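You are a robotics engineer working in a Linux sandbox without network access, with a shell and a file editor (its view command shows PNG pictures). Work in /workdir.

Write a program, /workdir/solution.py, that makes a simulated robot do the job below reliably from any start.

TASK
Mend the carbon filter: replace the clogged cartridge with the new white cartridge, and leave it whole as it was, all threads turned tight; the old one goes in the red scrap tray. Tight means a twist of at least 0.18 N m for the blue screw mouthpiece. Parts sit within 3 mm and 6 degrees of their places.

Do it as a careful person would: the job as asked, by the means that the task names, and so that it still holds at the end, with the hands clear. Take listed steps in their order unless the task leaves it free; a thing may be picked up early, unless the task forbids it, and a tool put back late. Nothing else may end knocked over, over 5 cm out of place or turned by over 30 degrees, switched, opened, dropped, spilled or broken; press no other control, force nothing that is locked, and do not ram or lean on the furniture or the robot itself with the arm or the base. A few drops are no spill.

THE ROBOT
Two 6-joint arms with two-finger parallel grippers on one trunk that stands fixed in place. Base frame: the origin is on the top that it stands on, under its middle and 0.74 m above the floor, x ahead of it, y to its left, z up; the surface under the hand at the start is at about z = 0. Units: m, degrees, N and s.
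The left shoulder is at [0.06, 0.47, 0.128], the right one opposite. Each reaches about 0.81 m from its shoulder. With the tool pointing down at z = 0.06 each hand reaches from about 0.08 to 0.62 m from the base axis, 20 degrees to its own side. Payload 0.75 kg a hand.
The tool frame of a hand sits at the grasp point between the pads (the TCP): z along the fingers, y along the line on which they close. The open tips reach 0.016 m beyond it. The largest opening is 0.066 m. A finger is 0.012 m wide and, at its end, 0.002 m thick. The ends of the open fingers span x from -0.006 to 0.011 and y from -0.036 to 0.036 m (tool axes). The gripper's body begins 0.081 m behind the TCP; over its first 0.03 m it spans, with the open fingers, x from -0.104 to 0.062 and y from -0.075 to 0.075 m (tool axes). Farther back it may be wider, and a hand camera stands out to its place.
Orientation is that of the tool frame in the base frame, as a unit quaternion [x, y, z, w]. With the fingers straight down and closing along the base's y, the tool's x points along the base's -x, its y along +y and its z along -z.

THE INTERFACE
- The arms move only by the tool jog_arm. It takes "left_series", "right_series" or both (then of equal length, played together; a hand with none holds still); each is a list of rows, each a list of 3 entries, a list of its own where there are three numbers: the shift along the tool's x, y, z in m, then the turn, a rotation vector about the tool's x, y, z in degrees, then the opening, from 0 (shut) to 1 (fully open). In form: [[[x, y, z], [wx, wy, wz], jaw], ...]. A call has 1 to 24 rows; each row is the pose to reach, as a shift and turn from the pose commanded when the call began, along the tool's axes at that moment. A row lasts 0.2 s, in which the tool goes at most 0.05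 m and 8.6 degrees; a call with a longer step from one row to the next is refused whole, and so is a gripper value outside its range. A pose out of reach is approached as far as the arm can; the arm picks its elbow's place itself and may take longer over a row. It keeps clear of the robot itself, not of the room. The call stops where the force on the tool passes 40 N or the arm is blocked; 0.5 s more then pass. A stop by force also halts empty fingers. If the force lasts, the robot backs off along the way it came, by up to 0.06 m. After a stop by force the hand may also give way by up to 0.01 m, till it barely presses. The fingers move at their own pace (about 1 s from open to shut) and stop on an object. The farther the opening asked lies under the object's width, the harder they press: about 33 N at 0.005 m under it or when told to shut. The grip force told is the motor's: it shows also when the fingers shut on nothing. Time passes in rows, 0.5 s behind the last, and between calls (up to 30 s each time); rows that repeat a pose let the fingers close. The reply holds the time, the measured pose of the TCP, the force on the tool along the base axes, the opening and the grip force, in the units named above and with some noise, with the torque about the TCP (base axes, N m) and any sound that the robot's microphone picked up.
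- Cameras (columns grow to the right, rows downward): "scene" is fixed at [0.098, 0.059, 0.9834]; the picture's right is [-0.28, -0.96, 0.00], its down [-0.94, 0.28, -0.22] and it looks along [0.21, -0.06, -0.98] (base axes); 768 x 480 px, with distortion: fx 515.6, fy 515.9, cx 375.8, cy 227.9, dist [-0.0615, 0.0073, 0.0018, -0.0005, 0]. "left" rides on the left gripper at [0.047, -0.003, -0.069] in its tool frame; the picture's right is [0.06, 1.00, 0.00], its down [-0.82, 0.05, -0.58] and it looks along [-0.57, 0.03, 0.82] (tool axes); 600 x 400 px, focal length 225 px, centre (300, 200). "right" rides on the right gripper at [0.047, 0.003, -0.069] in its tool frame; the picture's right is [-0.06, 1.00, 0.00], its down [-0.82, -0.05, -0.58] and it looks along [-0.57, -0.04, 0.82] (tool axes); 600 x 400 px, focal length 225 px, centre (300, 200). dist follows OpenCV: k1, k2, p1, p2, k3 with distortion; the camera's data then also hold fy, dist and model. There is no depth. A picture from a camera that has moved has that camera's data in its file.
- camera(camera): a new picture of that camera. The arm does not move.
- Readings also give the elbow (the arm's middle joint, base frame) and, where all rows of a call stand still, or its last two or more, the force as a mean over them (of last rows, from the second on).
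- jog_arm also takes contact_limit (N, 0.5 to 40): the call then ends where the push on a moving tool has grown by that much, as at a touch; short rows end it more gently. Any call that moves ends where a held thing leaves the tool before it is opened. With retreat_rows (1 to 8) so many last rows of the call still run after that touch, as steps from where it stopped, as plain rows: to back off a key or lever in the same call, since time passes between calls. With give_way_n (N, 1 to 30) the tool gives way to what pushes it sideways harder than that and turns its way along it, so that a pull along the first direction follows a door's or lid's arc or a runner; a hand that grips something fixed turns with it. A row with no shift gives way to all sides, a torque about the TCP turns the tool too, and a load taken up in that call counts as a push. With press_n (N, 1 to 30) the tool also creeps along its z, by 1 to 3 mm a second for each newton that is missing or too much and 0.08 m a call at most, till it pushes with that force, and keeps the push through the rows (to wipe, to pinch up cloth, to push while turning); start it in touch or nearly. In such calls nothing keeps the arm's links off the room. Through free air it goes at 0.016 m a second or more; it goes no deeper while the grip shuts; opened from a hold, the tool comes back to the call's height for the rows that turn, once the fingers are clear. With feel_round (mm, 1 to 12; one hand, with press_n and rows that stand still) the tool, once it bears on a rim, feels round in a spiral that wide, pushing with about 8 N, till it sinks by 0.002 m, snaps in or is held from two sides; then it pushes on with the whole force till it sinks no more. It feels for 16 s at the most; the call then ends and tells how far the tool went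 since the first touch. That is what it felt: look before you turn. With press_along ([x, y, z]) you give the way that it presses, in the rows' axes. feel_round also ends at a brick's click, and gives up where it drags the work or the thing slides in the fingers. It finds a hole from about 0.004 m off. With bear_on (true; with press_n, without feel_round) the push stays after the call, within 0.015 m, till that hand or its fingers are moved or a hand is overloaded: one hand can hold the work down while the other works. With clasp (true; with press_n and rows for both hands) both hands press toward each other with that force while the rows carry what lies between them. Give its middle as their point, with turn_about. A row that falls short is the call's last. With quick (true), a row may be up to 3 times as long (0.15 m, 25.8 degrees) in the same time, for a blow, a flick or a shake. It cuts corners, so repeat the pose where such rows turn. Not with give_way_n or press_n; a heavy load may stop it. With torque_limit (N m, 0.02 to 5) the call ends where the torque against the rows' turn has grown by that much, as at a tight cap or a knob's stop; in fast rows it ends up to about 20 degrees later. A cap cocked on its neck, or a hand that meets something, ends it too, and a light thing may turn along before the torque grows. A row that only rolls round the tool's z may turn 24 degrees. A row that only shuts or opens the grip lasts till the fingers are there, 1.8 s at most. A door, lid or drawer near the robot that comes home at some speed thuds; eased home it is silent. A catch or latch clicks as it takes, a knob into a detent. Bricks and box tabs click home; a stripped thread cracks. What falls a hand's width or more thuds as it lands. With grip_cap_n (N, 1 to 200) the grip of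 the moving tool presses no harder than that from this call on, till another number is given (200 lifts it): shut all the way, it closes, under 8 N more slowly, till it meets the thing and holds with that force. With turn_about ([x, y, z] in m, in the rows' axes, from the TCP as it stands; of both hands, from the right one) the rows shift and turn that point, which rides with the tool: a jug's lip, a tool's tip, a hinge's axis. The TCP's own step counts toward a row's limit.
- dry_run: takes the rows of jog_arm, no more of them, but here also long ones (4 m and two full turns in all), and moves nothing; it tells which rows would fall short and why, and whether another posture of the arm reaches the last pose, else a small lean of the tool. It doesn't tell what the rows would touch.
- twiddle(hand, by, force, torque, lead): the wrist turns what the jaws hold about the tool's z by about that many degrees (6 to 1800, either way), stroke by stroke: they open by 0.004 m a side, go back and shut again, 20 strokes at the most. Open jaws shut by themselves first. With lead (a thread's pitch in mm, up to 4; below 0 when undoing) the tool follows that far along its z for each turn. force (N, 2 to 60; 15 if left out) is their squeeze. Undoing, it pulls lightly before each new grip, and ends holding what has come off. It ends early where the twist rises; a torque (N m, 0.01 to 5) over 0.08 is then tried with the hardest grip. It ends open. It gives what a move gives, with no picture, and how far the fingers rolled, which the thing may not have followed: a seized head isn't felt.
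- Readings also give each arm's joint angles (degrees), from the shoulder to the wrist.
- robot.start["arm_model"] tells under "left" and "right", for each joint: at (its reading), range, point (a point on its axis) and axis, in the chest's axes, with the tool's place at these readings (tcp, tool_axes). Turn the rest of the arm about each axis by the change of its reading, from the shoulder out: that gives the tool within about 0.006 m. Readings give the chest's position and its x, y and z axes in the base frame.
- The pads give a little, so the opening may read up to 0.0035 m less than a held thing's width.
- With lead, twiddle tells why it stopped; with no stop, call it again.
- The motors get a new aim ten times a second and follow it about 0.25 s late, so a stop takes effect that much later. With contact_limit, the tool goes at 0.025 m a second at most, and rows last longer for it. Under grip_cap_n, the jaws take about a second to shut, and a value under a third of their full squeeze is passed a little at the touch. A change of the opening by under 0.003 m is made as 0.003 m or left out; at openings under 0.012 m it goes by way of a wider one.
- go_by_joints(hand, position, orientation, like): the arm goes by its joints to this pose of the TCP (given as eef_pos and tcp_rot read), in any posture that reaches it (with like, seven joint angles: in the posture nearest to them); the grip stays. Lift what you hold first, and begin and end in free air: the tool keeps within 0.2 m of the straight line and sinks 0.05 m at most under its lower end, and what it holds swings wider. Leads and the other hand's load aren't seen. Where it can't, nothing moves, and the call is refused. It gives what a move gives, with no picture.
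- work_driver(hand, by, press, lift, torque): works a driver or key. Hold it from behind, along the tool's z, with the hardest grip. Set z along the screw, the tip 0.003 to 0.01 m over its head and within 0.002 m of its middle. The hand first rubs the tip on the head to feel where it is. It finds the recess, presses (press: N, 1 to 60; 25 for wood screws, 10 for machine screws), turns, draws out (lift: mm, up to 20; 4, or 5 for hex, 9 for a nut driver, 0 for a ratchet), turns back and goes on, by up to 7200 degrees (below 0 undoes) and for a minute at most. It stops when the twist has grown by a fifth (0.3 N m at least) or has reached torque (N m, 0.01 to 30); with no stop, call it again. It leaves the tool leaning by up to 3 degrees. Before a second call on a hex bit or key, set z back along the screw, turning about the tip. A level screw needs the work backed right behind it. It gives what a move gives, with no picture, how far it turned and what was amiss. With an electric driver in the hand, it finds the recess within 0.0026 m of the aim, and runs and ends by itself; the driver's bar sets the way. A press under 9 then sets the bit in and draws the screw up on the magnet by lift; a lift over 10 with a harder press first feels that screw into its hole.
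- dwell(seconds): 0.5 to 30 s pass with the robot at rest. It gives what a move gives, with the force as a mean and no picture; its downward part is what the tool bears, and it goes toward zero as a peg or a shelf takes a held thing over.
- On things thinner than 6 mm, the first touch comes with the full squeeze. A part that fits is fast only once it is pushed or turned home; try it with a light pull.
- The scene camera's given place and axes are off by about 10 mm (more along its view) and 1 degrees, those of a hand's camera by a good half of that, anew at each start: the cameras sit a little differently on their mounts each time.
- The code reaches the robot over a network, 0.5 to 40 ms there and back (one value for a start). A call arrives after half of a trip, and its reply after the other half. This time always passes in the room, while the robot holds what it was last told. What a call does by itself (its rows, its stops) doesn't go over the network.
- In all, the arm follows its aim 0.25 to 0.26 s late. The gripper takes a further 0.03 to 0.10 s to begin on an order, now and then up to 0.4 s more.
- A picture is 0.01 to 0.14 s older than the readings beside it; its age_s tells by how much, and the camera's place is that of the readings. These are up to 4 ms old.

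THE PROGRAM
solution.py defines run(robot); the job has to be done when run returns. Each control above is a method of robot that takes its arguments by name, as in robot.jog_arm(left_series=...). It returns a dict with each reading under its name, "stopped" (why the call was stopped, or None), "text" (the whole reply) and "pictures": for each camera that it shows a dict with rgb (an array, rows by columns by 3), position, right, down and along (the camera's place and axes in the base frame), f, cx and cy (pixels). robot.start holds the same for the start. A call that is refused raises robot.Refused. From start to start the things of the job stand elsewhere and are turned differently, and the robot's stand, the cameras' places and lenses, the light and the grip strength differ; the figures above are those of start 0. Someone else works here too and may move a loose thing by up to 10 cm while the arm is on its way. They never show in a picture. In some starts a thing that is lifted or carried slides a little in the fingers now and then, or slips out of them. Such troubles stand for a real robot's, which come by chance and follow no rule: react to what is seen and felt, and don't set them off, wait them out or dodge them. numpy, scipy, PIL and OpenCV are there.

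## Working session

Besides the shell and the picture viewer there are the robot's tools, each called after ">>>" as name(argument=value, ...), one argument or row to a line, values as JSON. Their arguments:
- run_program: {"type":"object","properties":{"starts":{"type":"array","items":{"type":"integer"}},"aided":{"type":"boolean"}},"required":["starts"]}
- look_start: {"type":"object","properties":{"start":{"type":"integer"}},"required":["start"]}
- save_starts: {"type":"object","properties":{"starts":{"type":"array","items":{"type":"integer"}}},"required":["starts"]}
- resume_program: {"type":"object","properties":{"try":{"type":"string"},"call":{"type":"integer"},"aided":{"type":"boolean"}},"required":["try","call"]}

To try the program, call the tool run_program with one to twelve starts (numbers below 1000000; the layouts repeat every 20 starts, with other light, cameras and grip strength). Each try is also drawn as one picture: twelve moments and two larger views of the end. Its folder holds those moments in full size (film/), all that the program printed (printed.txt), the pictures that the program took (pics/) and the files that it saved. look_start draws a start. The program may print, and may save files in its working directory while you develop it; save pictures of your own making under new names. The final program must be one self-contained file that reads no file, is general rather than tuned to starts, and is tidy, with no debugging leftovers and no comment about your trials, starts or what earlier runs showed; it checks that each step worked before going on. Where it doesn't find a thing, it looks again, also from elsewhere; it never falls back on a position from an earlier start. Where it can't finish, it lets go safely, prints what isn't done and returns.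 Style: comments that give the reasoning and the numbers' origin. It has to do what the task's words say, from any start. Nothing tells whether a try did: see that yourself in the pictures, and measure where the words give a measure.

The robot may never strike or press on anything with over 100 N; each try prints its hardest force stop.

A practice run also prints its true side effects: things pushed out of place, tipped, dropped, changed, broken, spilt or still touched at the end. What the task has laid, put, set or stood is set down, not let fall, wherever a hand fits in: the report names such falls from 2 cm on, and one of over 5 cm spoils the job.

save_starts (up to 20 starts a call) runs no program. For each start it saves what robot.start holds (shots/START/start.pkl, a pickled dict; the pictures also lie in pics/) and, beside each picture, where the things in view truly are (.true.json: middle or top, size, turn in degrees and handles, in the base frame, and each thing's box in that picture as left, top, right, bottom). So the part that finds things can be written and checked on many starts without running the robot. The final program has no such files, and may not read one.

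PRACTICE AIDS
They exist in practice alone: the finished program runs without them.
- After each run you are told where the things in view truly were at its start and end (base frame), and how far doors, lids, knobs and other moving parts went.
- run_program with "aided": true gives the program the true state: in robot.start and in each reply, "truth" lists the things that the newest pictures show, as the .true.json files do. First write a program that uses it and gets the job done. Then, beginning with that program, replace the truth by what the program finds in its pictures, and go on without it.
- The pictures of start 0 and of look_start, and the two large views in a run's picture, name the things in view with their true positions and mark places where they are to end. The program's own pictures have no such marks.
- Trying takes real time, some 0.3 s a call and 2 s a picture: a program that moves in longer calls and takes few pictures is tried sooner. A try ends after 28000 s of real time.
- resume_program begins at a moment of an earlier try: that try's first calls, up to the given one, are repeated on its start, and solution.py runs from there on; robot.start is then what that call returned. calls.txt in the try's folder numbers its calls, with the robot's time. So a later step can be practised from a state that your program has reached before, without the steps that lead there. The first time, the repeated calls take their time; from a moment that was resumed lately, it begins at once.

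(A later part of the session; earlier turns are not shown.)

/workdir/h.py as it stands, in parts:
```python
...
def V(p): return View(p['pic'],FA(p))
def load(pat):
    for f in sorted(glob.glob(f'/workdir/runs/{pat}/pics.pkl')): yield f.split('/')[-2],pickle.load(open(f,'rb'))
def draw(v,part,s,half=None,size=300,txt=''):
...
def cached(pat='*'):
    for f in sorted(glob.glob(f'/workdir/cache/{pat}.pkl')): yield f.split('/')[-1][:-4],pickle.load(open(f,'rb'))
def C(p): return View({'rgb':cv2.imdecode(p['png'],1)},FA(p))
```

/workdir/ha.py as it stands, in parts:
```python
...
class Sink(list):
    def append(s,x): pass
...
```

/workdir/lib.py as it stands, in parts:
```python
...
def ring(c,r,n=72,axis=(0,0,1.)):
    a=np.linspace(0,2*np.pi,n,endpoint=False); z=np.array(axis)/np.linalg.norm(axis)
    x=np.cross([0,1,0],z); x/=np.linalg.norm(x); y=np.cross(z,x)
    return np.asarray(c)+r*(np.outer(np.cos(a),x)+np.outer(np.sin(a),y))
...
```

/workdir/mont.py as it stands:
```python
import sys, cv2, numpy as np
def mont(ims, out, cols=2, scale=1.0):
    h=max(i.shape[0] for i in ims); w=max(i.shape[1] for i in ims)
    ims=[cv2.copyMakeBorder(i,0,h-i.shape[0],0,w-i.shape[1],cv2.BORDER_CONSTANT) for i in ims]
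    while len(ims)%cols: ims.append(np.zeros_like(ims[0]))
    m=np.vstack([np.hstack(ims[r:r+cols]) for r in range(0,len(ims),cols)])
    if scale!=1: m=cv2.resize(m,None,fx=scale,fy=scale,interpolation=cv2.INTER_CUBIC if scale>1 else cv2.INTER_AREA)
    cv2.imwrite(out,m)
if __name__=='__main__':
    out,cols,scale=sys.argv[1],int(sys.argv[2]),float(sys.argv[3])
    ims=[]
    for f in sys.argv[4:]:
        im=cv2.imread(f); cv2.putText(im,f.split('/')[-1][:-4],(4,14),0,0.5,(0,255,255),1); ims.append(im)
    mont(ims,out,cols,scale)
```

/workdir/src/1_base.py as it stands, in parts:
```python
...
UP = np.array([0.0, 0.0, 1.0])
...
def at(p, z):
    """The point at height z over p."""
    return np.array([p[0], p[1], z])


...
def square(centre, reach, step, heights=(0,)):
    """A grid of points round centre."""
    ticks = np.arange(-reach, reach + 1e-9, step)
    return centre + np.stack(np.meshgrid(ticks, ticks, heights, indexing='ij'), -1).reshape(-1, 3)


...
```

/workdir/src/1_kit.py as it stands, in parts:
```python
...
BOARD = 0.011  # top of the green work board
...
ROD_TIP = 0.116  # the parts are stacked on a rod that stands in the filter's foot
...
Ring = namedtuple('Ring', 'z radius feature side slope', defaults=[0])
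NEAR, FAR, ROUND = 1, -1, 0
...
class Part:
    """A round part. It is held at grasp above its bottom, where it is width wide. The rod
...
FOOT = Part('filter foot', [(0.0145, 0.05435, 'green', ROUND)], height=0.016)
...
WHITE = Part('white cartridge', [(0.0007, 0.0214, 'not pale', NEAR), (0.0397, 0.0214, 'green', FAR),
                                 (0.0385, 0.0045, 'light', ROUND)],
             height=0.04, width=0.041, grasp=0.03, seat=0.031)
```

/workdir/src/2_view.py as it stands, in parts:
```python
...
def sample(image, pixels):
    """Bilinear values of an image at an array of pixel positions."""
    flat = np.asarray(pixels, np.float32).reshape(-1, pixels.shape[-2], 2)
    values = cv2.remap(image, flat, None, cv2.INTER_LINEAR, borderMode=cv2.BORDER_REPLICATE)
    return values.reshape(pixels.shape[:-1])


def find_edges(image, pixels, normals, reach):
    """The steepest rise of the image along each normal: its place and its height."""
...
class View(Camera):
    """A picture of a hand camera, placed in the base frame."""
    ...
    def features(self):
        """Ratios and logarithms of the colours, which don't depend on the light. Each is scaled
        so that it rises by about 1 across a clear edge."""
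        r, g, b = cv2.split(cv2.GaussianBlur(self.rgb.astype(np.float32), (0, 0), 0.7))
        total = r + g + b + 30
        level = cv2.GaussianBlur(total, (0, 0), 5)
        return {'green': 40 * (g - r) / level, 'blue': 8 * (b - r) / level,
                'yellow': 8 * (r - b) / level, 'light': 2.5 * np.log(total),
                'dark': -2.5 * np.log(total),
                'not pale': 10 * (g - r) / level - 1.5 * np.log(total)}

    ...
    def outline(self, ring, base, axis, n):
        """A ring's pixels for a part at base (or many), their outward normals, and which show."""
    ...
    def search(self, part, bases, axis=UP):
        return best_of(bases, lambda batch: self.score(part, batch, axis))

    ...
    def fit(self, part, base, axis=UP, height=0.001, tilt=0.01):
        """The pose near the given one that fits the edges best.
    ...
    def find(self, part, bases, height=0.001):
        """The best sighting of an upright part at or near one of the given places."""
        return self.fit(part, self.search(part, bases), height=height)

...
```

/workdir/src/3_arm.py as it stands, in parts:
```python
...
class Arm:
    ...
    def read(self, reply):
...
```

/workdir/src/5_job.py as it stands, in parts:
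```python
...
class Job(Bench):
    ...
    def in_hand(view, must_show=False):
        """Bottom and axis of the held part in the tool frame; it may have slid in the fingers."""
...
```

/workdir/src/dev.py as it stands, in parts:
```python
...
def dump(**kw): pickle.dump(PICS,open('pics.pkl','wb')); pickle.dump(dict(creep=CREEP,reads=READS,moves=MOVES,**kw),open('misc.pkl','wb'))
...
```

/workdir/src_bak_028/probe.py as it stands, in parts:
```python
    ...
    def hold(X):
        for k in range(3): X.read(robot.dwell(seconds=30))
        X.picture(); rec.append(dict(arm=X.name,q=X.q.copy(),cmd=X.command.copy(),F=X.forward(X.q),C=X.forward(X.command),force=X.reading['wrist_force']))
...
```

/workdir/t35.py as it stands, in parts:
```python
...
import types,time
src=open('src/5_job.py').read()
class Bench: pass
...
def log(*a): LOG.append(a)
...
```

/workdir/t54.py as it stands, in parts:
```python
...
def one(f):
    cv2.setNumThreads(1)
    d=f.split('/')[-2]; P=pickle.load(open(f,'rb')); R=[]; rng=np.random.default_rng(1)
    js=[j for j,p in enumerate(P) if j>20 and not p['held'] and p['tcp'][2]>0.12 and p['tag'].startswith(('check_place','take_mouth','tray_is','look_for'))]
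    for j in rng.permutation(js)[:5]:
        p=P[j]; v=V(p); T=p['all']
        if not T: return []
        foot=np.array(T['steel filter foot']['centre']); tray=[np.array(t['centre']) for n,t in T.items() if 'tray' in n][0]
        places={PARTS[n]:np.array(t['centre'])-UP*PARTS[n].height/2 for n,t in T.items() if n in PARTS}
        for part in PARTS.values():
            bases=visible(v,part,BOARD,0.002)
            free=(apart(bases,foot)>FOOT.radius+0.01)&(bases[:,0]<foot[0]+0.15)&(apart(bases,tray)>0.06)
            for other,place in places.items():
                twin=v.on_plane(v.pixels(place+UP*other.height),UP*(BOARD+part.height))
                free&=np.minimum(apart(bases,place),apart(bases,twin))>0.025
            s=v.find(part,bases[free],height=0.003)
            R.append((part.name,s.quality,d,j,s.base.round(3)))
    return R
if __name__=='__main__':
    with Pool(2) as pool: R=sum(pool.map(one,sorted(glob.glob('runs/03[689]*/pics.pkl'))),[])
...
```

```bash
cd /workdir && python3 - <<'EOF'
import json,glob,numpy as np
np.set_printoptions(suppress=True,precision=4,linewidth=200)
fs=sorted(glob.glob('runs/040_start311/pics/*.json'))[3:]
calls=[l.split() for l in open('runs/040_start311/calls.txt')]
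cams=[c for c in calls if c[3]=='camera']
for f,c in zip(fs,cams):
    t=float(c[1])
    if 1230<t<1900:
        j=json.load(open(f)); k=int(c[0]); prev=calls[k-2][3]
        if prev!='dwell': print(f.split('/')[-1][:-5],c[0],t,np.array(j['position']),np.array(j['along']),prev)
EOF
```

```text
1639_left 778 1243.9 [0.3305 0.0468 0.1992] [ 0.2583 -0.501  -0.8261] jog_arm
1644_left 779 1244.0 [0.3281 0.0487 0.2004] [ 0.2653 -0.5188 -0.8127] camera
1660_left 792 1271.7 [0.3298 0.0472 0.1987] [ 0.2692 -0.5225 -0.809 ] jog_arm
1661_left 798 1277.9 [0.3298 0.0472 0.1987] [ 0.2692 -0.5225 -0.809 ] jog_arm
1662_left 803 1284.4 [0.3298 0.0472 0.1987] [ 0.2692 -0.5225 -0.8091] jog_arm
1665_left 810 1290.7 [0.3294 0.0477 0.2004] [ 0.2689 -0.5232 -0.8087] jog_arm
1694_left 839 1359.7 [0.3277 0.0485 0.1967] [ 0.2647 -0.5192 -0.8126] jog_arm
1698_left 846 1366.1 [0.3279 0.0483 0.1968] [ 0.2666 -0.5221 -0.8101] jog_arm
1773_left 875 1439.8 [0.3289 0.0489 0.1979] [ 0.2708 -0.5214 -0.8092] jog_arm
1774_left 885 1448.5 [0.3289 0.0489 0.1979] [ 0.2708 -0.5214 -0.8092] jog_arm
1775_left 891 1454.5 [0.3289 0.0489 0.1979] [ 0.2708 -0.5214 -0.8092] jog_arm
1778_left 892 1454.7 [0.3281 0.0488 0.2   ] [ 0.2668 -0.5216 -0.8104] camera
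177_left 897 1458.8 [0.3301 0.046  0.1973] [ 0.2582 -0.5063 -0.8228] jog_arm
1781_left 904 1465.1 [0.328  0.0491 0.196 ] [ 0.2663 -0.5198 -0.8117] jog_arm
1797_left 918 1498.1 [0.3281 0.0487 0.1966] [ 0.2661 -0.5168 -0.8137] jog_arm
181_left 927 1506.0 [0.3305 0.0457 0.1979] [ 0.259  -0.5072 -0.822 ] jog_arm
1844_left 933 1512.0 [0.329  0.0491 0.1969] [ 0.2615 -0.518  -0.8145] jog_arm
1858_left 936 1514.2 [0.3293 0.0496 0.1929] [ 0.2698 -0.5064 -0.819 ] jog_arm
1860_left 944 1526.6 [0.3293 0.0496 0.1929] [ 0.2698 -0.5064 -0.819 ] jog_arm
1863_left 945 1526.8 [0.3291 0.0503 0.1968] [ 0.2634 -0.5173 -0.8142] camera
1875_left 956 1551.9 [0.3292 0.0498 0.195 ] [ 0.2632 -0.5174 -0.8143] jog_arm
1878_left 967 1561.5 [0.3287 0.0496 0.1983] [ 0.2601 -0.5188 -0.8144] jog_arm
1881_left 973 1567.5 [0.3295 0.05   0.1953] [ 0.2617 -0.5153 -0.8161] jog_arm
1884_left 974 1567.7 [0.3289 0.05   0.1979] [ 0.2622 -0.5169 -0.8149] camera
1887_left 979 1571.8 [0.3296 0.049  0.1995] [ 0.2615 -0.5193 -0.8136] jog_arm
1891_left 987 1578.6 [0.3296 0.0498 0.1987] [ 0.2579 -0.5147 -0.8176] jog_arm
1894_left 994 1585.5 [0.3295 0.0497 0.1954] [ 0.258  -0.514  -0.8181] jog_arm
1897_left 995 1585.7 [0.3293 0.0492 0.1966] [ 0.2585 -0.5158 -0.8168] camera
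1900_left 999 1588.9 [0.3292 0.0496 0.1975] [ 0.26   -0.5169 -0.8156] jog_arm
1903_left 1006 1595.5 [0.329  0.0503 0.1917] [ 0.2569 -0.5111 -0.8202] jog_arm
201_left 1020 1628.5 [0.3311 0.0457 0.1912] [ 0.2636 -0.5094 -0.8192] jog_arm
209_left 1030 1637.2 [0.3298 0.0464 0.1998] [ 0.2685 -0.5272 -0.8062] jog_arm
213_left 1042 1650.3 [0.3303 0.0465 0.2003] [ 0.2698 -0.5276 -0.8055] jog_arm
216_left 1049 1657.8 [0.3299 0.0468 0.1975] [ 0.2693 -0.5232 -0.8086] jog_arm
220_left 1058 1667.1 [0.3301 0.0469 0.1982] [ 0.2702 -0.5241 -0.8077] jog_arm
223_left 1062 1669.9 [0.3299 0.0475 0.198 ] [ 0.2692 -0.5222 -0.8092] jog_arm
227_left 1064 1670.9 [0.3294 0.0472 0.2005] [ 0.267  -0.5261 -0.8074] jog_arm
230_left 1072 1679.2 [0.3296 0.0476 0.1982] [ 0.2662 -0.5216 -0.8106] jog_arm
240_left 1073 1679.2 [0.3296 0.0469 0.2003] [ 0.2656 -0.5234 -0.8097] camera
248_left 1077 1682.7 [0.3292 0.0454 0.2052] [ 0.267  -0.5348 -0.8016] jog_arm
249_left 1083 1688.8 [0.3292 0.0454 0.2052] [ 0.267  -0.5348 -0.8016] jog_arm
250_left 1088 1694.6 [0.3292 0.0454 0.2052] [ 0.267  -0.5349 -0.8016] jog_arm
258_left 1091 1696.8 [0.3302 0.0471 0.1981] [ 0.2616 -0.5153 -0.8161] jog_arm
261_left 1096 1701.3 [0.3302 0.0467 0.1994] [ 0.2634 -0.5195 -0.8128] jog_arm
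271_left 1099 1703.6 [0.3303 0.0462 0.2062] [ 0.2674 -0.5235 -0.8089] jog_arm
290_left 1116 1744.7 [0.3318 0.0458 0.207 ] [ 0.2618 -0.5232 -0.811 ] jog_arm
294_left 1124 1751.5 [0.3312 0.0465 0.2073] [ 0.2563 -0.5173 -0.8165] jog_arm
297_left 1125 1751.6 [0.3311 0.0462 0.2057] [ 0.2561 -0.5098 -0.8213] camera
300_left 1136 1764.6 [0.3311 0.046  0.2045] [ 0.2552 -0.5086 -0.8223] jog_arm
304_left 1156 1788.7 [0.331  0.0458 0.2008] [ 0.2527 -0.5067 -0.8242] jog_arm
307_left 1158 1789.8 [0.3311 0.0459 0.2017] [ 0.253  -0.5065 -0.8243] jog_arm
310_left 1165 1796.6 [0.3309 0.0457 0.1977] [ 0.2522 -0.504  -0.8261] jog_arm
314_left 1166 1796.6 [0.3309 0.0461 0.2009] [ 0.2527 -0.5056 -0.8249] camera
320_left 1173 1807.7 [0.331  0.0458 0.2014] [ 0.255  -0.5078 -0.8228] jog_arm
324_left 1179 1813.8 [0.3308 0.0456 0.1978] [ 0.254  -0.5052 -0.8248] jog_arm
327_left 1184 1819.5 [0.3311 0.046  0.2015] [ 0.2566 -0.5092 -0.8215] jog_arm
336_left 1191 1825.8 [0.3309 0.0458 0.2005] [ 0.2567 -0.5098 -0.8211] jog_arm
```

```bash
cd /workdir && python3 - <<'EOF'
import json,glob,numpy as np
np.set_printoptions(suppress=True,precision=4,linewidth=200)
fs=sorted(glob.glob('runs/040_start311/pics/*.json'),key=lambda f:int(f.split('/')[-1].split('_')[0]))[3:]
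calls=[l.split() for l in open('runs/040_start311/calls.txt')]
cams=[c for c in calls if c[3]=='camera']
for i,(f,c) in enumerate(zip(fs,cams)):
    t=float(c[1])
    if 1213<t<1900:
        j=json.load(open(f)); k=int(c[0]); prev=calls[k-2][3]
        nxt=calls[k+1][3]
        if prev!='dwell' and nxt!='dwell' and 'right' in f: print(f.split('/')[-1][:-5],c[0],t,np.array(j['position']),np.array(j['along']))
EOF
```

```text
818_right 760 1216.4 [ 0.3679 -0.2146  0.1453] [ 0.535   0.3612 -0.7637]
836_right 778 1243.9 [ 0.3663 -0.2167  0.1069] [ 0.533   0.3554 -0.7678]
850_right 792 1271.7 [ 0.3664 -0.2177  0.1044] [ 0.5358  0.3587 -0.7644]
857_right 798 1277.9 [ 0.3662 -0.2191  0.1358] [ 0.5438  0.3565 -0.7597]
862_right 803 1284.4 [ 0.3204 -0.0388  0.227 ] [ 0.3926  0.5107 -0.7649]
899_right 839 1359.7 [ 0.3195 -0.0383  0.2208] [ 0.3704  0.522  -0.7683]
936_right 875 1439.8 [ 0.3198 -0.0399  0.2179] [ 0.3729  0.5202 -0.7683]
946_right 885 1448.5 [ 0.3208 -0.0385  0.2132] [ 0.3686  0.514  -0.7746]
952_right 891 1454.5 [ 0.3205 -0.0402  0.23  ] [ 0.378   0.5236 -0.7635]
953_right 892 1454.7 [ 0.3205 -0.0402  0.23  ] [ 0.3779  0.5235 -0.7635]
958_right 897 1458.8 [ 0.3209 -0.039   0.22  ] [ 0.3813  0.5212 -0.7636]
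980_right 918 1498.1 [ 0.3187 -0.0416  0.2161] [ 0.3799  0.5252 -0.7616]
989_right 927 1506.0 [ 0.3188 -0.0419  0.213 ] [ 0.3819  0.5115 -0.7697]
995_right 933 1512.0 [ 0.3198 -0.0415  0.2387] [ 0.3803  0.5204 -0.7646]
1006_right 944 1526.6 [ 0.3196 -0.0388  0.2166] [ 0.3756  0.5151 -0.7704]
1018_right 956 1551.9 [ 0.3203 -0.0384  0.2186] [ 0.3765  0.5178 -0.7682]
1029_right 967 1561.5 [ 0.3215 -0.0363  0.2131] [ 0.3736  0.5078 -0.7763]
1035_right 973 1567.5 [ 0.3191 -0.0392  0.2288] [ 0.3764  0.5183 -0.7679]
1036_right 974 1567.7 [ 0.3191 -0.0392  0.2289] [ 0.3764  0.5184 -0.7678]
1041_right 979 1571.8 [ 0.3192 -0.0386  0.2156] [ 0.3694  0.514  -0.7742]
1050_right 987 1578.6 [ 0.3195 -0.0377  0.2131] [ 0.3712  0.5109 -0.7754]
1057_right 994 1585.5 [ 0.319  -0.0396  0.2286] [ 0.3738  0.5198 -0.7681]
1058_right 995 1585.7 [ 0.3189 -0.0396  0.2286] [ 0.3738  0.5198 -0.7681]
1062_right 999 1588.9 [ 0.3187 -0.0392  0.2159] [ 0.3698  0.5135 -0.7744]
1083_right 1020 1628.5 [ 0.3204 -0.0406  0.2178] [ 0.3786  0.5217 -0.7645]
1093_right 1030 1637.2 [ 0.3216 -0.0388  0.2124] [ 0.3796  0.5151 -0.7685]
1105_right 1042 1650.3 [ 0.3023 -0.1651  0.1411] [ 0.448   0.4616 -0.7656]
1112_right 1049 1657.8 [ 0.3016 -0.1655  0.1047] [ 0.4808  0.4888 -0.728 ]
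1122_right 1058 1667.1 [ 0.3024 -0.1646  0.1449] [ 0.4728  0.4928 -0.7304]
1126_right 1062 1669.9 [ 0.3052 -0.1621  0.1468] [ 0.4499  0.4633 -0.7635]
1128_right 1064 1670.9 [ 0.3053 -0.1626  0.1469] [ 0.4459  0.4638 -0.7655]
1136_right 1072 1679.2 [ 0.3054 -0.162   0.1055] [ 0.4488  0.4612 -0.7655]
1137_right 1073 1679.2 [ 0.3054 -0.162   0.1055] [ 0.4488  0.4612 -0.7655]
1141_right 1077 1682.7 [ 0.3054 -0.1619  0.1058] [ 0.4466  0.4613 -0.7667]
1147_right 1083 1688.8 [ 0.3047 -0.1616  0.1345] [ 0.4523  0.4623 -0.7626]
1152_right 1088 1694.6 [ 0.3203 -0.0374  0.2291] [ 0.3817  0.5265 -0.7597]
1155_right 1091 1696.8 [ 0.3214 -0.0372  0.2353] [ 0.3857  0.5287 -0.7561]
1160_right 1096 1701.3 [ 0.322  -0.0355  0.2262] [ 0.3869  0.5331 -0.7524]
1180_right 1116 1744.7 [ 0.3208 -0.0369  0.2206] [ 0.383   0.5195 -0.7638]
1189_right 1124 1751.5 [ 0.322  -0.0355  0.2067] [ 0.3763  0.5068 -0.7757]
1190_right 1125 1751.6 [ 0.322  -0.0355  0.2067] [ 0.3763  0.5068 -0.7757]
1201_right 1136 1764.6 [ 0.322  -0.0372  0.1307] [ 0.384   0.5276 -0.7576]
1221_right 1156 1788.7 [ 0.2241 -0.1175  0.1217] [ 0.3355  0.5565 -0.7601]
1223_right 1158 1789.8 [ 0.224  -0.1175  0.1217] [ 0.3355  0.5566 -0.7601]
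1230_right 1165 1796.6 [ 0.2245 -0.1179  0.0946] [ 0.3375  0.5571 -0.7587]
1238_right 1173 1807.7 [ 0.2251 -0.1187  0.095 ] [ 0.3371  0.5566 -0.7593]
1244_right 1179 1813.8 [ 0.2249 -0.1196  0.1258] [ 0.3344  0.5563 -0.7607]
1249_right 1184 1819.5 [ 0.3223 -0.0347  0.2128] [ 0.3769  0.5141 -0.7705]
```

```bash
cd /workdir && cat > t55.py <<'EOF'
from h import *
import json
P=pickle.load(open('runs/041_start311/pics.pkl','rb'))
def campose(j): return np.array(j['position']),Rotation.from_matrix(np.transpose([j['right'],j['down'],j['along']])).as_matrix()
def mk(n,run='040_start311',arm='right',width=0.0403):
    f=f'runs/{run}/pics/{n}_{arm}'; j=json.load(open(f+'.json')); c,Rc=campose(j)
    ref=min([p for p in P[25:] if p['arm']==arm],key=lambda p:np.linalg.norm(np.array(p['pic']['position'])-c))
    c0,R0=campose(ref['pic']); D=Rc@R0.T
    # tool frame relative to the read camera
    tp=R0.T@(ref['tcp']-c0); tR=R0.T@ref['tR']
    q=dict(ref); q['tcp']=c+Rc@tp; q['tR']=Rc@tR; q['width']=width; q['pic']={'rgb':cv2.imread(f+'.png')[...,::-1].copy()}
    return V(q)
if __name__=='__main__':
    ims=[]
    for n in (850,857,862,899,936,946,980,989,1018,1029,1141,1147,1152,1160,1180,1189):
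        v=mk(n); p,R=v.tool
        s=v.find(WHITE,square(p-UP*0.03,0.004,0.001,(-0.002,0,0.002)),height=0.002)
        s2=v.fit(WHITE,s.base,height=0.002,tilt=3)
        f=v.find(FOOT,square(np.array([0.349,0.002,BOARD]),0.008,0.001))
        print(n,'q %.2f %.2f'%(s.quality,s2.quality),[len(e) for e in s.edges],'hold',(R.T@(s.base-p)*1000),'axis_t',np.degrees(R.T@UP)[:2],'free tilt',np.degrees(s2.axis[:2]),'bottom-foot',(s.base-at(f.base,ROD_TIP))*1000,(s2.base-at(f.base,ROD_TIP))*1000,'foot',f.base[:2]*1000,'%.2f'%f.quality)
        ims.append(draw(v,WHITE,s,half=0.04,size=320,txt=str(n)))
    mont(ims,'v/a.png',4)
EOF
python3 t55.py
```

```text
850 q 0.94 0.94 [24, 41, 36] hold [ 1.46 -0.47 28.87] axis_t [-3.98  0.24] free tilt [-0.39 -0.25] bottom-foot [  58.23 -192.02 -104.99] [  58.37 -191.92 -104.97] foot [349.98   2.42] 0.17
857 q 0.96 0.96 [28, 40, 36] hold [ 2.05 -0.17 28.47] axis_t [-4.35 -0.19] free tilt [-0.43  0.09] bottom-foot [  58.24 -193.51  -73.01] [  58.33 -193.61  -72.92] foot [350.12   2.16] 0.53
862 q 0.63 0.68 [15, 17, 36] hold [-0.41 -0.12 33.4 ] axis_t [-3.87 -0.59] free tilt [0.82 1.41] bottom-foot [ 1.83  0.01 13.08] [ 1.67 -0.38 12.58] foot [349.51   2.1 ] 0.65
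899 q 0.68 0.76 [12, 25, 36] hold [-0.6  -0.95 33.47] axis_t [-3.67  0.73] free tilt [1.96 1.02] bottom-foot [-0.89  1.57  6.55] [-1.81  1.32  6.19] foot [349.58   2.01] 0.58
936 q 0.70 0.80 [12, 28, 36] hold [-0.58 -0.67 33.47] axis_t [-3.63  0.25] free tilt [1.44 1.26] bottom-foot [-0.16 -0.23  3.75] [-0.8  -0.69  3.51] foot [349.52   2.03] 0.60
946 q 0.66 0.79 [10, 25, 36] hold [-0.8  -0.63 33.4 ] axis_t [-3.06  0.28] free tilt [1.19 1.77] bottom-foot [ 0.28  0.69 -1.36] [ 0.1   0.21 -2.03] foot [349.62   1.93] 0.68
980 q 0.79 0.79 [15, 34, 36] hold [-0.55 -0.79 33.82] axis_t [-4.24  0.36] free tilt [1.14 0.52] bottom-foot [-0.81 -1.05  2.14] [-1.46 -1.27  2.12] foot [349.88   1.87] 0.62
989 q 0.65 0.81 [9, 25, 36] hold [-0.77 -0.25 33.52] axis_t [-3.45 -0.4 ] free tilt [0.23 1.78] bottom-foot [-0.48 -2.67 -1.3 ] [-0.21 -3.31 -1.82] foot [349.6    1.85] 0.65
1018 q 0.69 0.75 [11, 28, 36] hold [-0.65 -0.59 33.59] axis_t [-3.64  0.14] free tilt [1.44 1.3 ] bottom-foot [0.51 1.22 4.25] [-0.14  0.7   4.05] foot [349.49   1.95] 0.69
1029 q 0.61 0.82 [6, 24, 36] hold [-1.1  -0.41 33.6 ] axis_t [-2.88 -0.1 ] free tilt [1.17 1.97] bottom-foot [ 1.47  2.6  -1.79] [ 1.05  1.66 -2.03] foot [349.63   1.87] 0.64
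1141 q 0.95 0.94 [26, 41, 36] hold [ 2.55 -0.23 29.84] axis_t [-3.73 -0.12] free tilt [-0.22  0.01] bottom-foot [ -11.52 -128.51 -104.97] [ -11.44 -128.54 -104.93] foot [350.76   2.  ] 0.60
1147 q 0.89 0.91 [27, 33, 36] hold [ 3.34 -0.09 35.56] axis_t [-4.09 -0.19] free tilt [-0.05  0.48] bottom-foot [ -11.63 -128.25  -81.84] [ -11.52 -128.37  -81.98] foot [350.44   1.44] 0.60
1152 q 0.70 0.80 [4, 36, 36] hold [ 2.97 -0.26 36.17] axis_t [-4.38  0.07] free tilt [-0.98 -1.69] bottom-foot [-0.88  0.08 13.02] [ 0.58  2.12 11.67] foot [349.24   2.49] 0.61
1160 q 0.73 0.74 [6, 37, 36] hold [ 3.43 -0.18 36.04] axis_t [-5.03  0.01] free tilt [-0.27 -0.39] bottom-foot [ 1.2   2.49 10.53] [ 1.42  2.8  10.41] foot [349.31   2.68] 0.68
1180 q 0.72 0.78 [2, 40, 36] hold [ 2.61 -0.2  36.33] axis_t [-4.01 -0.11] free tilt [-1.68 -1.14] bottom-foot [-0.16  0.49  3.64] [1.79 2.27 2.18] foot [349.52   2.03] 0.68
1189 q 0.68 0.75 [4, 33, 36] hold [ 1.16 -0.25 37.32] axis_t [-2.94 -0.18] free tilt [-1.12 -0.31] bottom-foot [  0.93   1.48 -11.86] [  2.     2.09 -12.5 ] foot [349.72   2.15] 0.60
```

View /workdir/v/a.png

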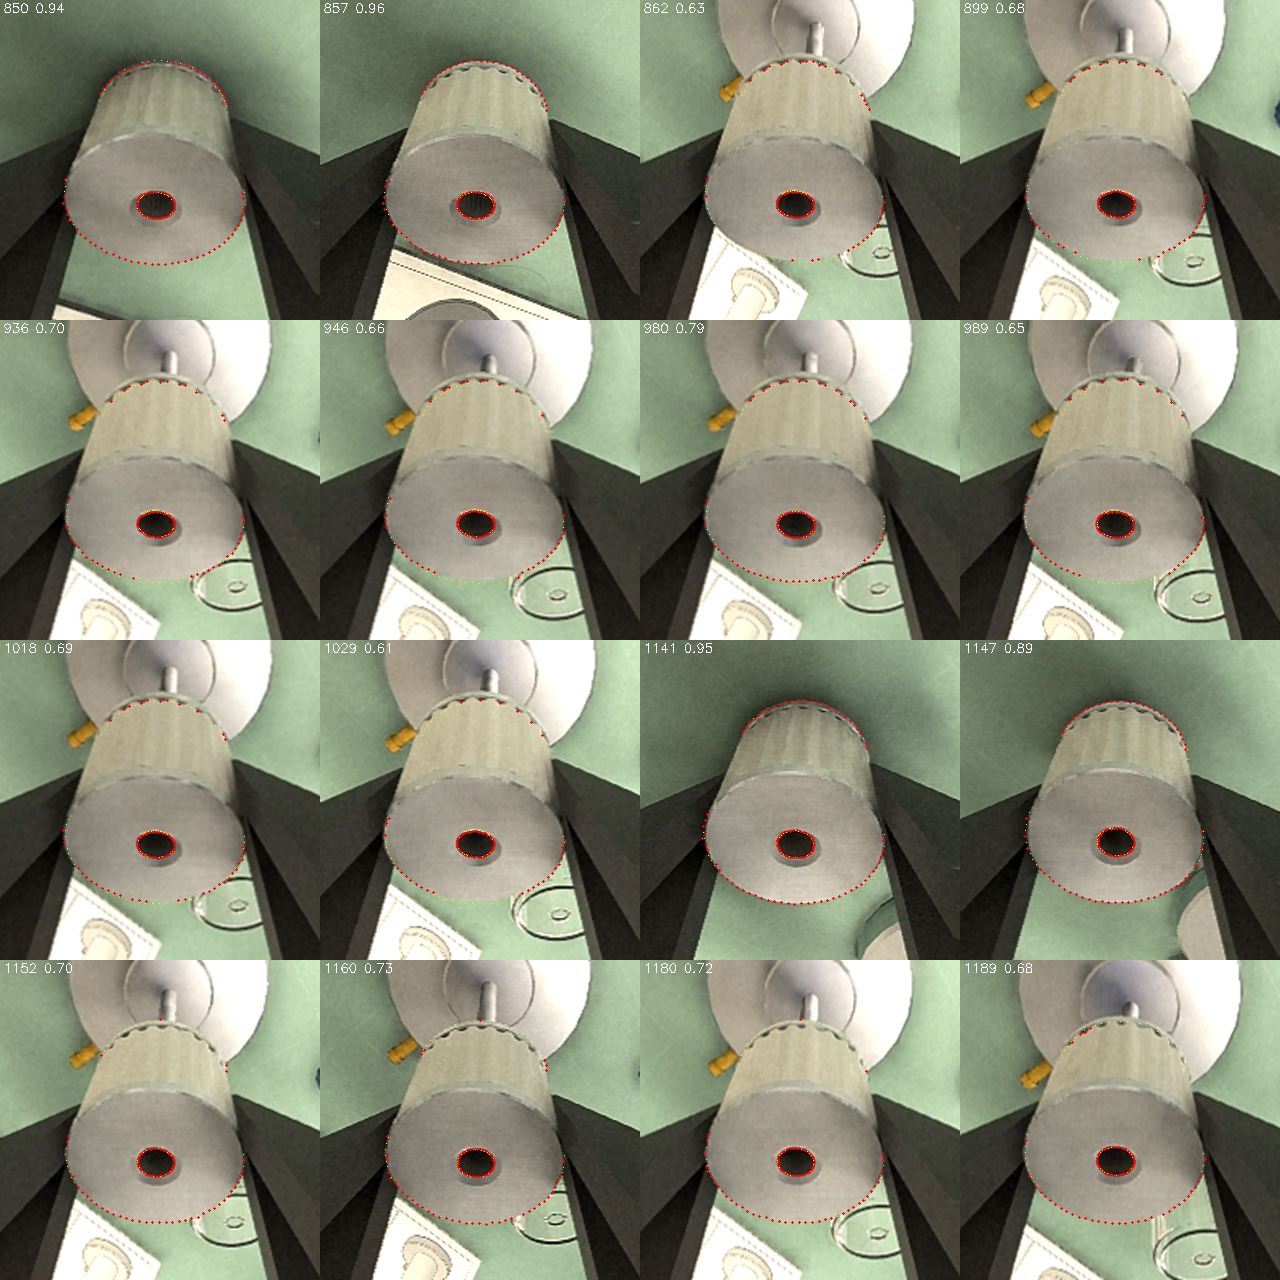

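```bash
cd /workdir && cat t35.py; cat > t56.py <<'EOF'
from t55 import *
import types,sys
src=open('src/5_job.py').read()
import re,textwrap
m=re.search(r'    def in_hand.*?return hold\n',src,re.S); code=textwrap.dedent(m.group(0))
code=''.join(l for l in code.splitlines(True) if '#DEV' not in l)
SEEN=0.55
import h
G=dict(vars(h)); G['SEEN']=SEEN; exec(code,G); in_hand=G['in_hand']
def setfeat(a,b):
    def feats(self):
        r, g, b_ = cv2.split(cv2.GaussianBlur(self.rgb.astype(np.float32), (0, 0), 0.7))
        total = r + g + b_ + 30
        level = cv2.GaussianBlur(total, (0, 0), 5)
        return {'green': 40 * (g - r) / level, 'light': 2.5 * np.log(total),'not pale': a * (g - r) / level - b * np.log(total)}
    View.features=lru_cache(maxsize=1)(feats)
if __name__=='__main__':
  for a,b in ((10,1.5),(20,0.7),(30,0.4),(40,0)):
    setfeat(a,b); print(a,b)
    for seq in ((850,857,862,899,936,946,980,989,1018,1029),(1141,1147,1152,1160,1180,1189)):
        v=mk(seq[0]); p,R=v.tool
        s=v.find(WHITE,square(p-UP*0.03,0.004,0.001,(-0.002,0,0.002)),height=0.001); hold=(R.T@(s.base-p),R.T@UP); out=[hold[0][[0,2]]*1000]
        for n in seq[1:]:
            v=mk(n); v.arm.held=WHITE; v.arm.hold=hold
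            out.append(in_hand(v)[0][[0,2]]*1000); hold=v.arm.hold
        print('  q %.2f'%s.quality,' '.join('%.1f/%.1f'%tuple(o) for o in out))
EOF
OMP_NUM_THREADS=1 python3 t56.py
```

```text
from h import *
import types,time
src=open('src/5_job.py').read()
class Bench: pass
SEEN,FOUND=0.55,0.7
LOG=[]
def log(*a): LOG.append(a)
def mm(x): return (np.asarray(x)*1000).round(1)
exec(src)
NAMES={'mouthpiece':'blue screw mouthpiece','glass dome':'glass filter dome','brass screen':'brass filter screen'}
PP={p.name:p for p in PARTS.values()}
n=0;t0=time.time()
for pat in sys.argv[1:]:
  for d,P in load(pat+'*'):
    hold=None
    for i,p in enumerate(P):
        if not p['held']: continue
        part=PP[p['held']]; v=V(p); v.arm.held=part; t=p['truth'].get(NAMES.get(part.name,part.name))
        if p['tag'].startswith('grasp'):
            z=min((BOARD,part.seat),key=lambda z:abs(p['tcp'][2]-part.grasp-z)); base=at(p['tcp'],z)
            s=v.find(part,square(base,0.005,0.001,(-0.002,0,0.002))); hold=p['tR'].T@((s.base if s.quality>SEEN else base)-p['tcp']),p['tR'].T@UP
            z0=(t['centre'][2]-p['tcp'][2]) if t else None; h0=(p['tR']@(hold[0]+hold[1]*part.height/2))[2]; continue
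        v.arm.hold=hold; b,a=Job.in_hand(v); hold=v.arm.hold; n+=1
        L=LOG[-1]
        if L[4] or L[2]<=0.3:
            print(d,i,p['tag'],*L[1:],'| dz est',mm((p['tR']@(b+a*part.height/2))[2]-h0),'true',mm(t['centre'][2]-p['tcp'][2]-z0) if t and z0 is not None else None,'tilt est',np.degrees(np.arccos((p['tR']@a)[2])).round(),'true',t and t['tilt'],flush=True)
print(n,time.time()-t0)
10 1.5
  q 0.92 1.5/28.8 2.0/28.4 -0.1/33.0 -0.5/33.6 -0.5/33.5 -0.5/33.7 -0.5/33.6 -0.4/33.5 -0.5/33.7 -0.1/33.8
  q 0.94 2.5/29.9 3.4/35.7 3.0/36.2 3.0/36.2 3.1/36.1 3.2/35.9
20 0.7
  q 0.93 1.6/28.7 1.9/28.4 -0.0/32.9 -0.7/33.8 -0.6/33.7 -0.7/33.8 -0.7/33.8 -0.5/33.6 -0.7/33.9 -0.6/33.7
  q 0.96 2.6/29.8 3.3/35.7 2.9/36.3 3.0/36.2 2.9/36.2 3.0/36.1
30 0.4
  q 0.93 1.8/28.6 1.8/28.5 0.2/32.6 -0.7/33.7 -0.6/33.7 -0.6/33.8 -0.6/33.6 -0.6/33.6 -0.6/33.7 -0.7/33.8
  q 0.93 2.6/29.8 3.2/35.8 2.9/36.3 2.9/36.3 2.9/36.2 2.8/36.3
40 0
  q 0.91 1.8/28.6 1.4/28.8 0.6/32.2 -0.8/33.8 -0.9/33.9 -1.1/34.3 -1.1/34.3 -0.6/33.7 -1.3/34.5 -0.9/34.1
  q 0.91 2.6/29.8 2.9/36.1 2.6/36.4 2.6/36.4 2.6/36.4 2.5/36.5
```

```bash
cd /workdir && cat > t57.py <<'EOF'
from t55 import *
ims=[]
for n in (857,862,980,1147,1152,1180):
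    v=mk(n); im=np.clip(v.rgb[120:330,200:400,::-1]*1.15,0,255).astype(np.uint8); im=cv2.resize(im,None,fx=2.3,fy=2.3,interpolation=cv2.INTER_CUBIC)
    for y in range(0,im.shape[0],46): cv2.line(im,(0,y),(14,y),(0,255,255),1); cv2.line(im,(im.shape[1]-14,y),(im.shape[1],y),(0,255,255),1)
    cv2.putText(im,str(n),(20,16),0,.6,(0,0,255)); ims.append(im)
mont(ims,'v/a.png',3)
EOF
python3 t57.py
```

```text
(no output)
```

View /workdir/v/a.png

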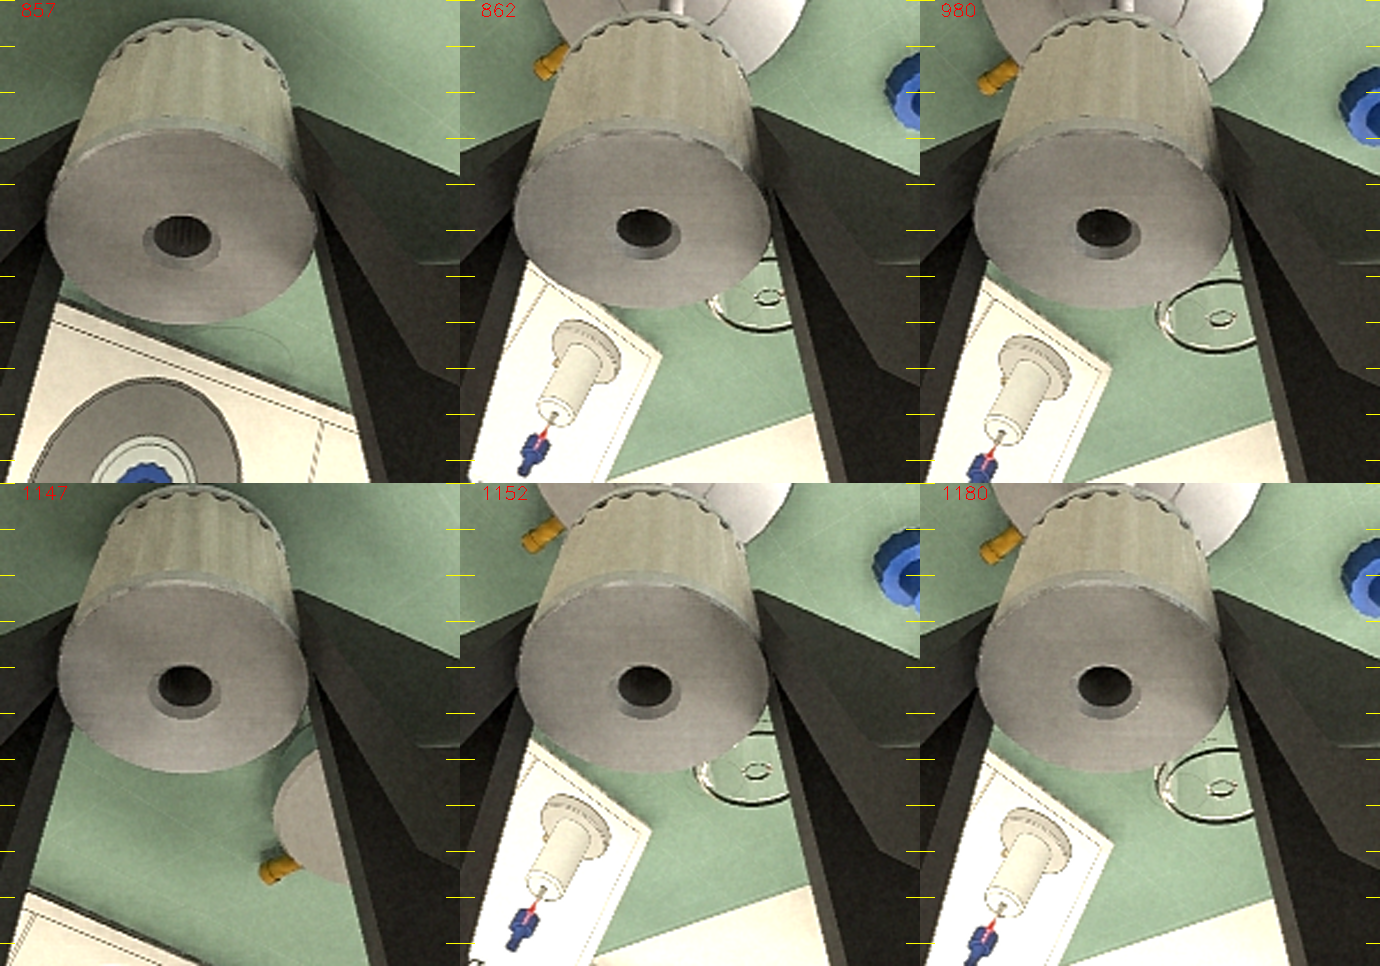

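```bash
cd /workdir && cat > t58.py <<'EOF'
from h import *
D=[]
for d,P in cached('*'):
    for j,p in enumerate(P):
        if p['held']=='white cartridge' and p['tag'].startswith(('grasp','lift')) or (p['tag'].startswith('check_place') and not p['held'] and any(q['held']=='white cartridge' and q['tag'].startswith('grasp') for q in P[j+1:j+3])):
            v=C(p); c=p['tcp']-UP*0.03 if p['held'] else at(p['tcp'],BOARD)
            s=v.find(WHITE,square(c,0.004,0.001,(-0.002,0,0.002) if p['held'] else (0,)),height=0.002); s=v.fit(WHITE,s.base,height=0.002,tilt=1)
            if s.quality>0.88: D.append((p['tag'][:5]+('hi' if p['tcp'][2]>0.06 and not p['held'] else ''),v,s,d))
print(len(D))
out={}
for tag,v,s,d in D:
    F=v.features()
    for feat in ('dark','light'):
        pr=[]
        for z in np.arange(0,0.0121,0.001):
            pix,nrm,sh=v.outline(Ring(z,0.0200,feat,NEAR),s.base,s.axis,72)
            rise=sample(F[feat],pix+nrm)-sample(F[feat],pix-nrm)
            pr.append(((rise[sh]>0.3).mean(),np.clip(rise[sh],-.3,1).mean()))
        out.setdefault((tag,feat),[]).append(pr)
    pix,nrm,sh=v.outline(WHITE.rings[0],s.base,s.axis,72)
    for feat in ('green','not pale'):
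        f,rise=find_edges(F[feat],pix,nrm,2); ok=sh&(rise>0.3)
        out.setdefault((tag,'r0'+feat),[]).append([[ok.sum()/sh.sum(),np.median(np.sum((f-pix)*nrm,1)[ok]) if ok.any() else 0]])
for k in sorted(out):
    a=np.array(out[k]); print(k,len(a),np.median(a[...,0],0),np.median(a[...,1],0),a[...,0].min(0) if a.shape[1]==1 else '')
EOF
OMP_NUM_THREADS=1 python3 t58.py
```

```text
145
('check', 'dark') 55 [0.14 0.12 0.19 0.25 0.26 0.12 0.04 0.   0.   0.   0.   0.   0.  ] [0.07 0.07 0.14 0.21 0.22 0.17 0.13 0.11 0.11 0.11 0.11 0.1  0.09] 
('check', 'light') 55 [0.11 0.11 0.04 0.   0.   0.   0.   0.   0.   0.   0.   0.   0.  ] [-0.02 -0.03 -0.1  -0.16 -0.17 -0.16 -0.12 -0.11 -0.11 -0.11 -0.11 -0.1  -0.09] 
('check', 'r0green') 55 [1.] [0.22] [0.52]
('check', 'r0not pale') 55 [1.] [0.04] [0.57]
('checkhi', 'dark') 56 [0.19 0.18 0.23 0.25 0.27 0.25 0.23 0.14 0.08 0.06 0.04 0.   0.  ] [0.1  0.1  0.13 0.17 0.19 0.18 0.17 0.16 0.14 0.13 0.12 0.1  0.1 ] 
('checkhi', 'light') 56 [0.04 0.04 0.   0.   0.   0.   0.   0.   0.   0.   0.   0.   0.  ] [-0.07 -0.07 -0.09 -0.13 -0.14 -0.15 -0.15 -0.15 -0.14 -0.12 -0.11 -0.1  -0.1 ] 
('checkhi', 'r0green') 56 [1.] [0.15] [0.46]
('checkhi', 'r0not pale') 56 [1.] [0.] [0.57]
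('grasp', 'dark') 21 [0.07 0.11 0.15 0.22 0.23 0.11 0.04 0.   0.   0.   0.   0.   0.  ] [-0.01  0.02  0.13  0.19  0.19  0.14  0.1   0.09  0.09  0.09  0.09  0.08  0.08] 
('grasp', 'light') 21 [0.13 0.07 0.   0.   0.   0.   0.   0.   0.   0.   0.   0.   0.  ] [ 0.04  0.01 -0.11 -0.15 -0.16 -0.14 -0.1  -0.09 -0.09 -0.09 -0.09 -0.08 -0.08] 
('grasp', 'r0green') 21 [1.] [0.23] [0.58]
('grasp', 'r0not pale') 21 [1.] [0.08] [0.62]
('lift<', 'dark') 13 [0.08 0.19 0.3  0.39 0.28 0.25 0.04 0.   0.   0.   0.   0.   0.  ] [0.02 0.09 0.21 0.29 0.25 0.15 0.07 0.03 0.02 0.01 0.01 0.01 0.01] 
('lift<', 'light') 13 [0.19 0.11 0.   0.   0.   0.   0.   0.   0.   0.   0.   0.   0.  ] [ 0.02 -0.04 -0.16 -0.16 -0.13 -0.1  -0.06 -0.03 -0.02 -0.01 -0.01 -0.01 -0.01] 
('lift<', 'r0green') 13 [1.] [-0.15] [0.74]
('lift<', 'r0not pale') 13 [1.] [0.03] [0.96]
```

```bash
cd /workdir && cat > t59.py <<'EOF'
from t56 import *
from multiprocessing import Pool
def variant(k):
    top=[(0.0397, 0.0214, 'green', FAR),(0.0385, 0.0045, 'light', ROUND)]
    rings={'old':[(0.0007, 0.0214, 'not pale', NEAR)]+top,
           'notch':[(0.0007, 0.0214, 'green', NEAR),(0.0035,0.020,'dark',NEAR)]+top}[k]
    return Part('white cartridge',rings,height=0.04,width=0.041,grasp=0.03,seat=0.031)
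_edges=View.edges
def edges(self,ring,base,axis,reach):
    e,n=_edges(self,ring,base,axis,reach); return e,n*(0.45 if ring.z==0.0035 else 1)
View.edges=edges
def track(W,views):
    v=views[0]; p,R=v.tool
    s=v.find(W,square(p-UP*0.03,0.004,0.001,(-0.002,0,0.002)),height=0.001); hold=(R.T@(s.base-p),R.T@UP); out=[np.r_[hold[0]*1000,np.degrees(hold[1][:2]),s.quality]]
    for v in views[1:]:
        v.arm.held=W; v.arm.hold=hold; hh=in_hand(v); p,R=v.tool
        out.append(np.r_[hh[0]*1000,np.degrees(hh[1][:2]),v.fit(W,p+R@hh[0],R@hh[1]).quality]); hold=v.arm.hold
    return np.array(out)
def one(f):
    cv2.setNumThreads(1); P=pickle.load(open(f,'rb')); seqs=[]; R=[]
    for p in P:
        if p['held']=='white cartridge':
            if p['tag'].startswith('grasp'): seqs.append([])
            seqs[-1].append(p)
    for s in seqs:
        if not any(p['tag'].startswith('hole') for p in s): continue
        R.append((f[6:-4],[p['tag'][:4] for p in s[:8]],{k:track(variant(k),[C(p) for p in s[:8]]) for k in ('old','notch')}))
    return R
if __name__=='__main__':
    for k in ('old','notch'):
        for seq in ((850,857,862,899,936,946,980,989,1018,1029),(1141,1147,1152,1160,1180,1189)):
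            print(k,' '.join('%.1f/%.1f/%.0f°/%.2f'%tuple(o[[0,2,3,5]]) for o in track(variant(k),[mk(n) for n in seq])))
    with Pool(2) as pool: R=sum(pool.map(one,sorted(glob.glob('cache/*.pkl'))),[])
    pickle.dump(R,open('t59.pkl','wb'))
    for k in ('old','notch'):
        E=[];Q=[]
        for d,tags,T in R:
            t=T[k]; h=[i for i,g in enumerate(tags) if g=='hole'][:3]
            if abs(t[h[-1],2]-t[1,2])<2.5: E+=[np.hypot(*(t[i,:2]-t[1,:2])) for i in h]
            Q+=list(t[2:,5])
        print(k,len(E),np.percentile(E,[50,90,100]),np.percentile(Q,[0,5,50]),np.percentile([T[k][1,5] for _,_,T in R],[0,5,50]))
EOF
time OMP_NUM_THREADS=1 python3 t59.py
```

```text
old 1.5/28.8/-4°/0.92 2.0/28.4/-4°/0.96 -0.1/33.0/-4°/0.66 -0.5/33.6/-4°/0.72 -0.5/33.5/-4°/0.74 -0.5/33.7/-4°/0.77 -0.5/33.6/-4°/0.76 -0.4/33.5/-4°/0.71 -0.5/33.7/-4°/0.74 -0.1/33.8/-5°/0.82
old 2.5/29.9/-4°/0.94 3.4/35.7/-4°/0.90 3.0/36.2/-4°/0.70 3.0/36.2/-4°/0.74 3.1/36.1/-4°/0.72 3.2/35.9/-4°/0.70
notch 1.7/28.7/-4°/0.92 1.8/28.5/-4°/0.93 0.6/32.1/-4°/0.47 3.2/31.7/-8°/0.73 3.3/31.6/-8°/0.72 3.3/31.6/-8°/0.73 3.3/31.6/-8°/0.71 3.3/31.6/-8°/0.72 3.3/31.6/-8°/0.71 3.3/31.6/-8°/0.75
notch 2.6/29.8/-4°/0.90 3.2/35.8/-4°/0.90 3.3/35.8/-4°/0.73 3.2/35.9/-4°/0.75 3.3/35.8/-4°/0.75 3.2/35.8/-4°/0.68
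old 126 [0.5 1.  1.5] [0.31 0.51 0.67] [0.72 0.78 0.87]
notch 126 [0.19 0.4  1.  ] [0.32 0.46 0.66] [0.66 0.75 0.84]
real	0m58.971s
user	1m49.827s
sys	0m0.376s
```

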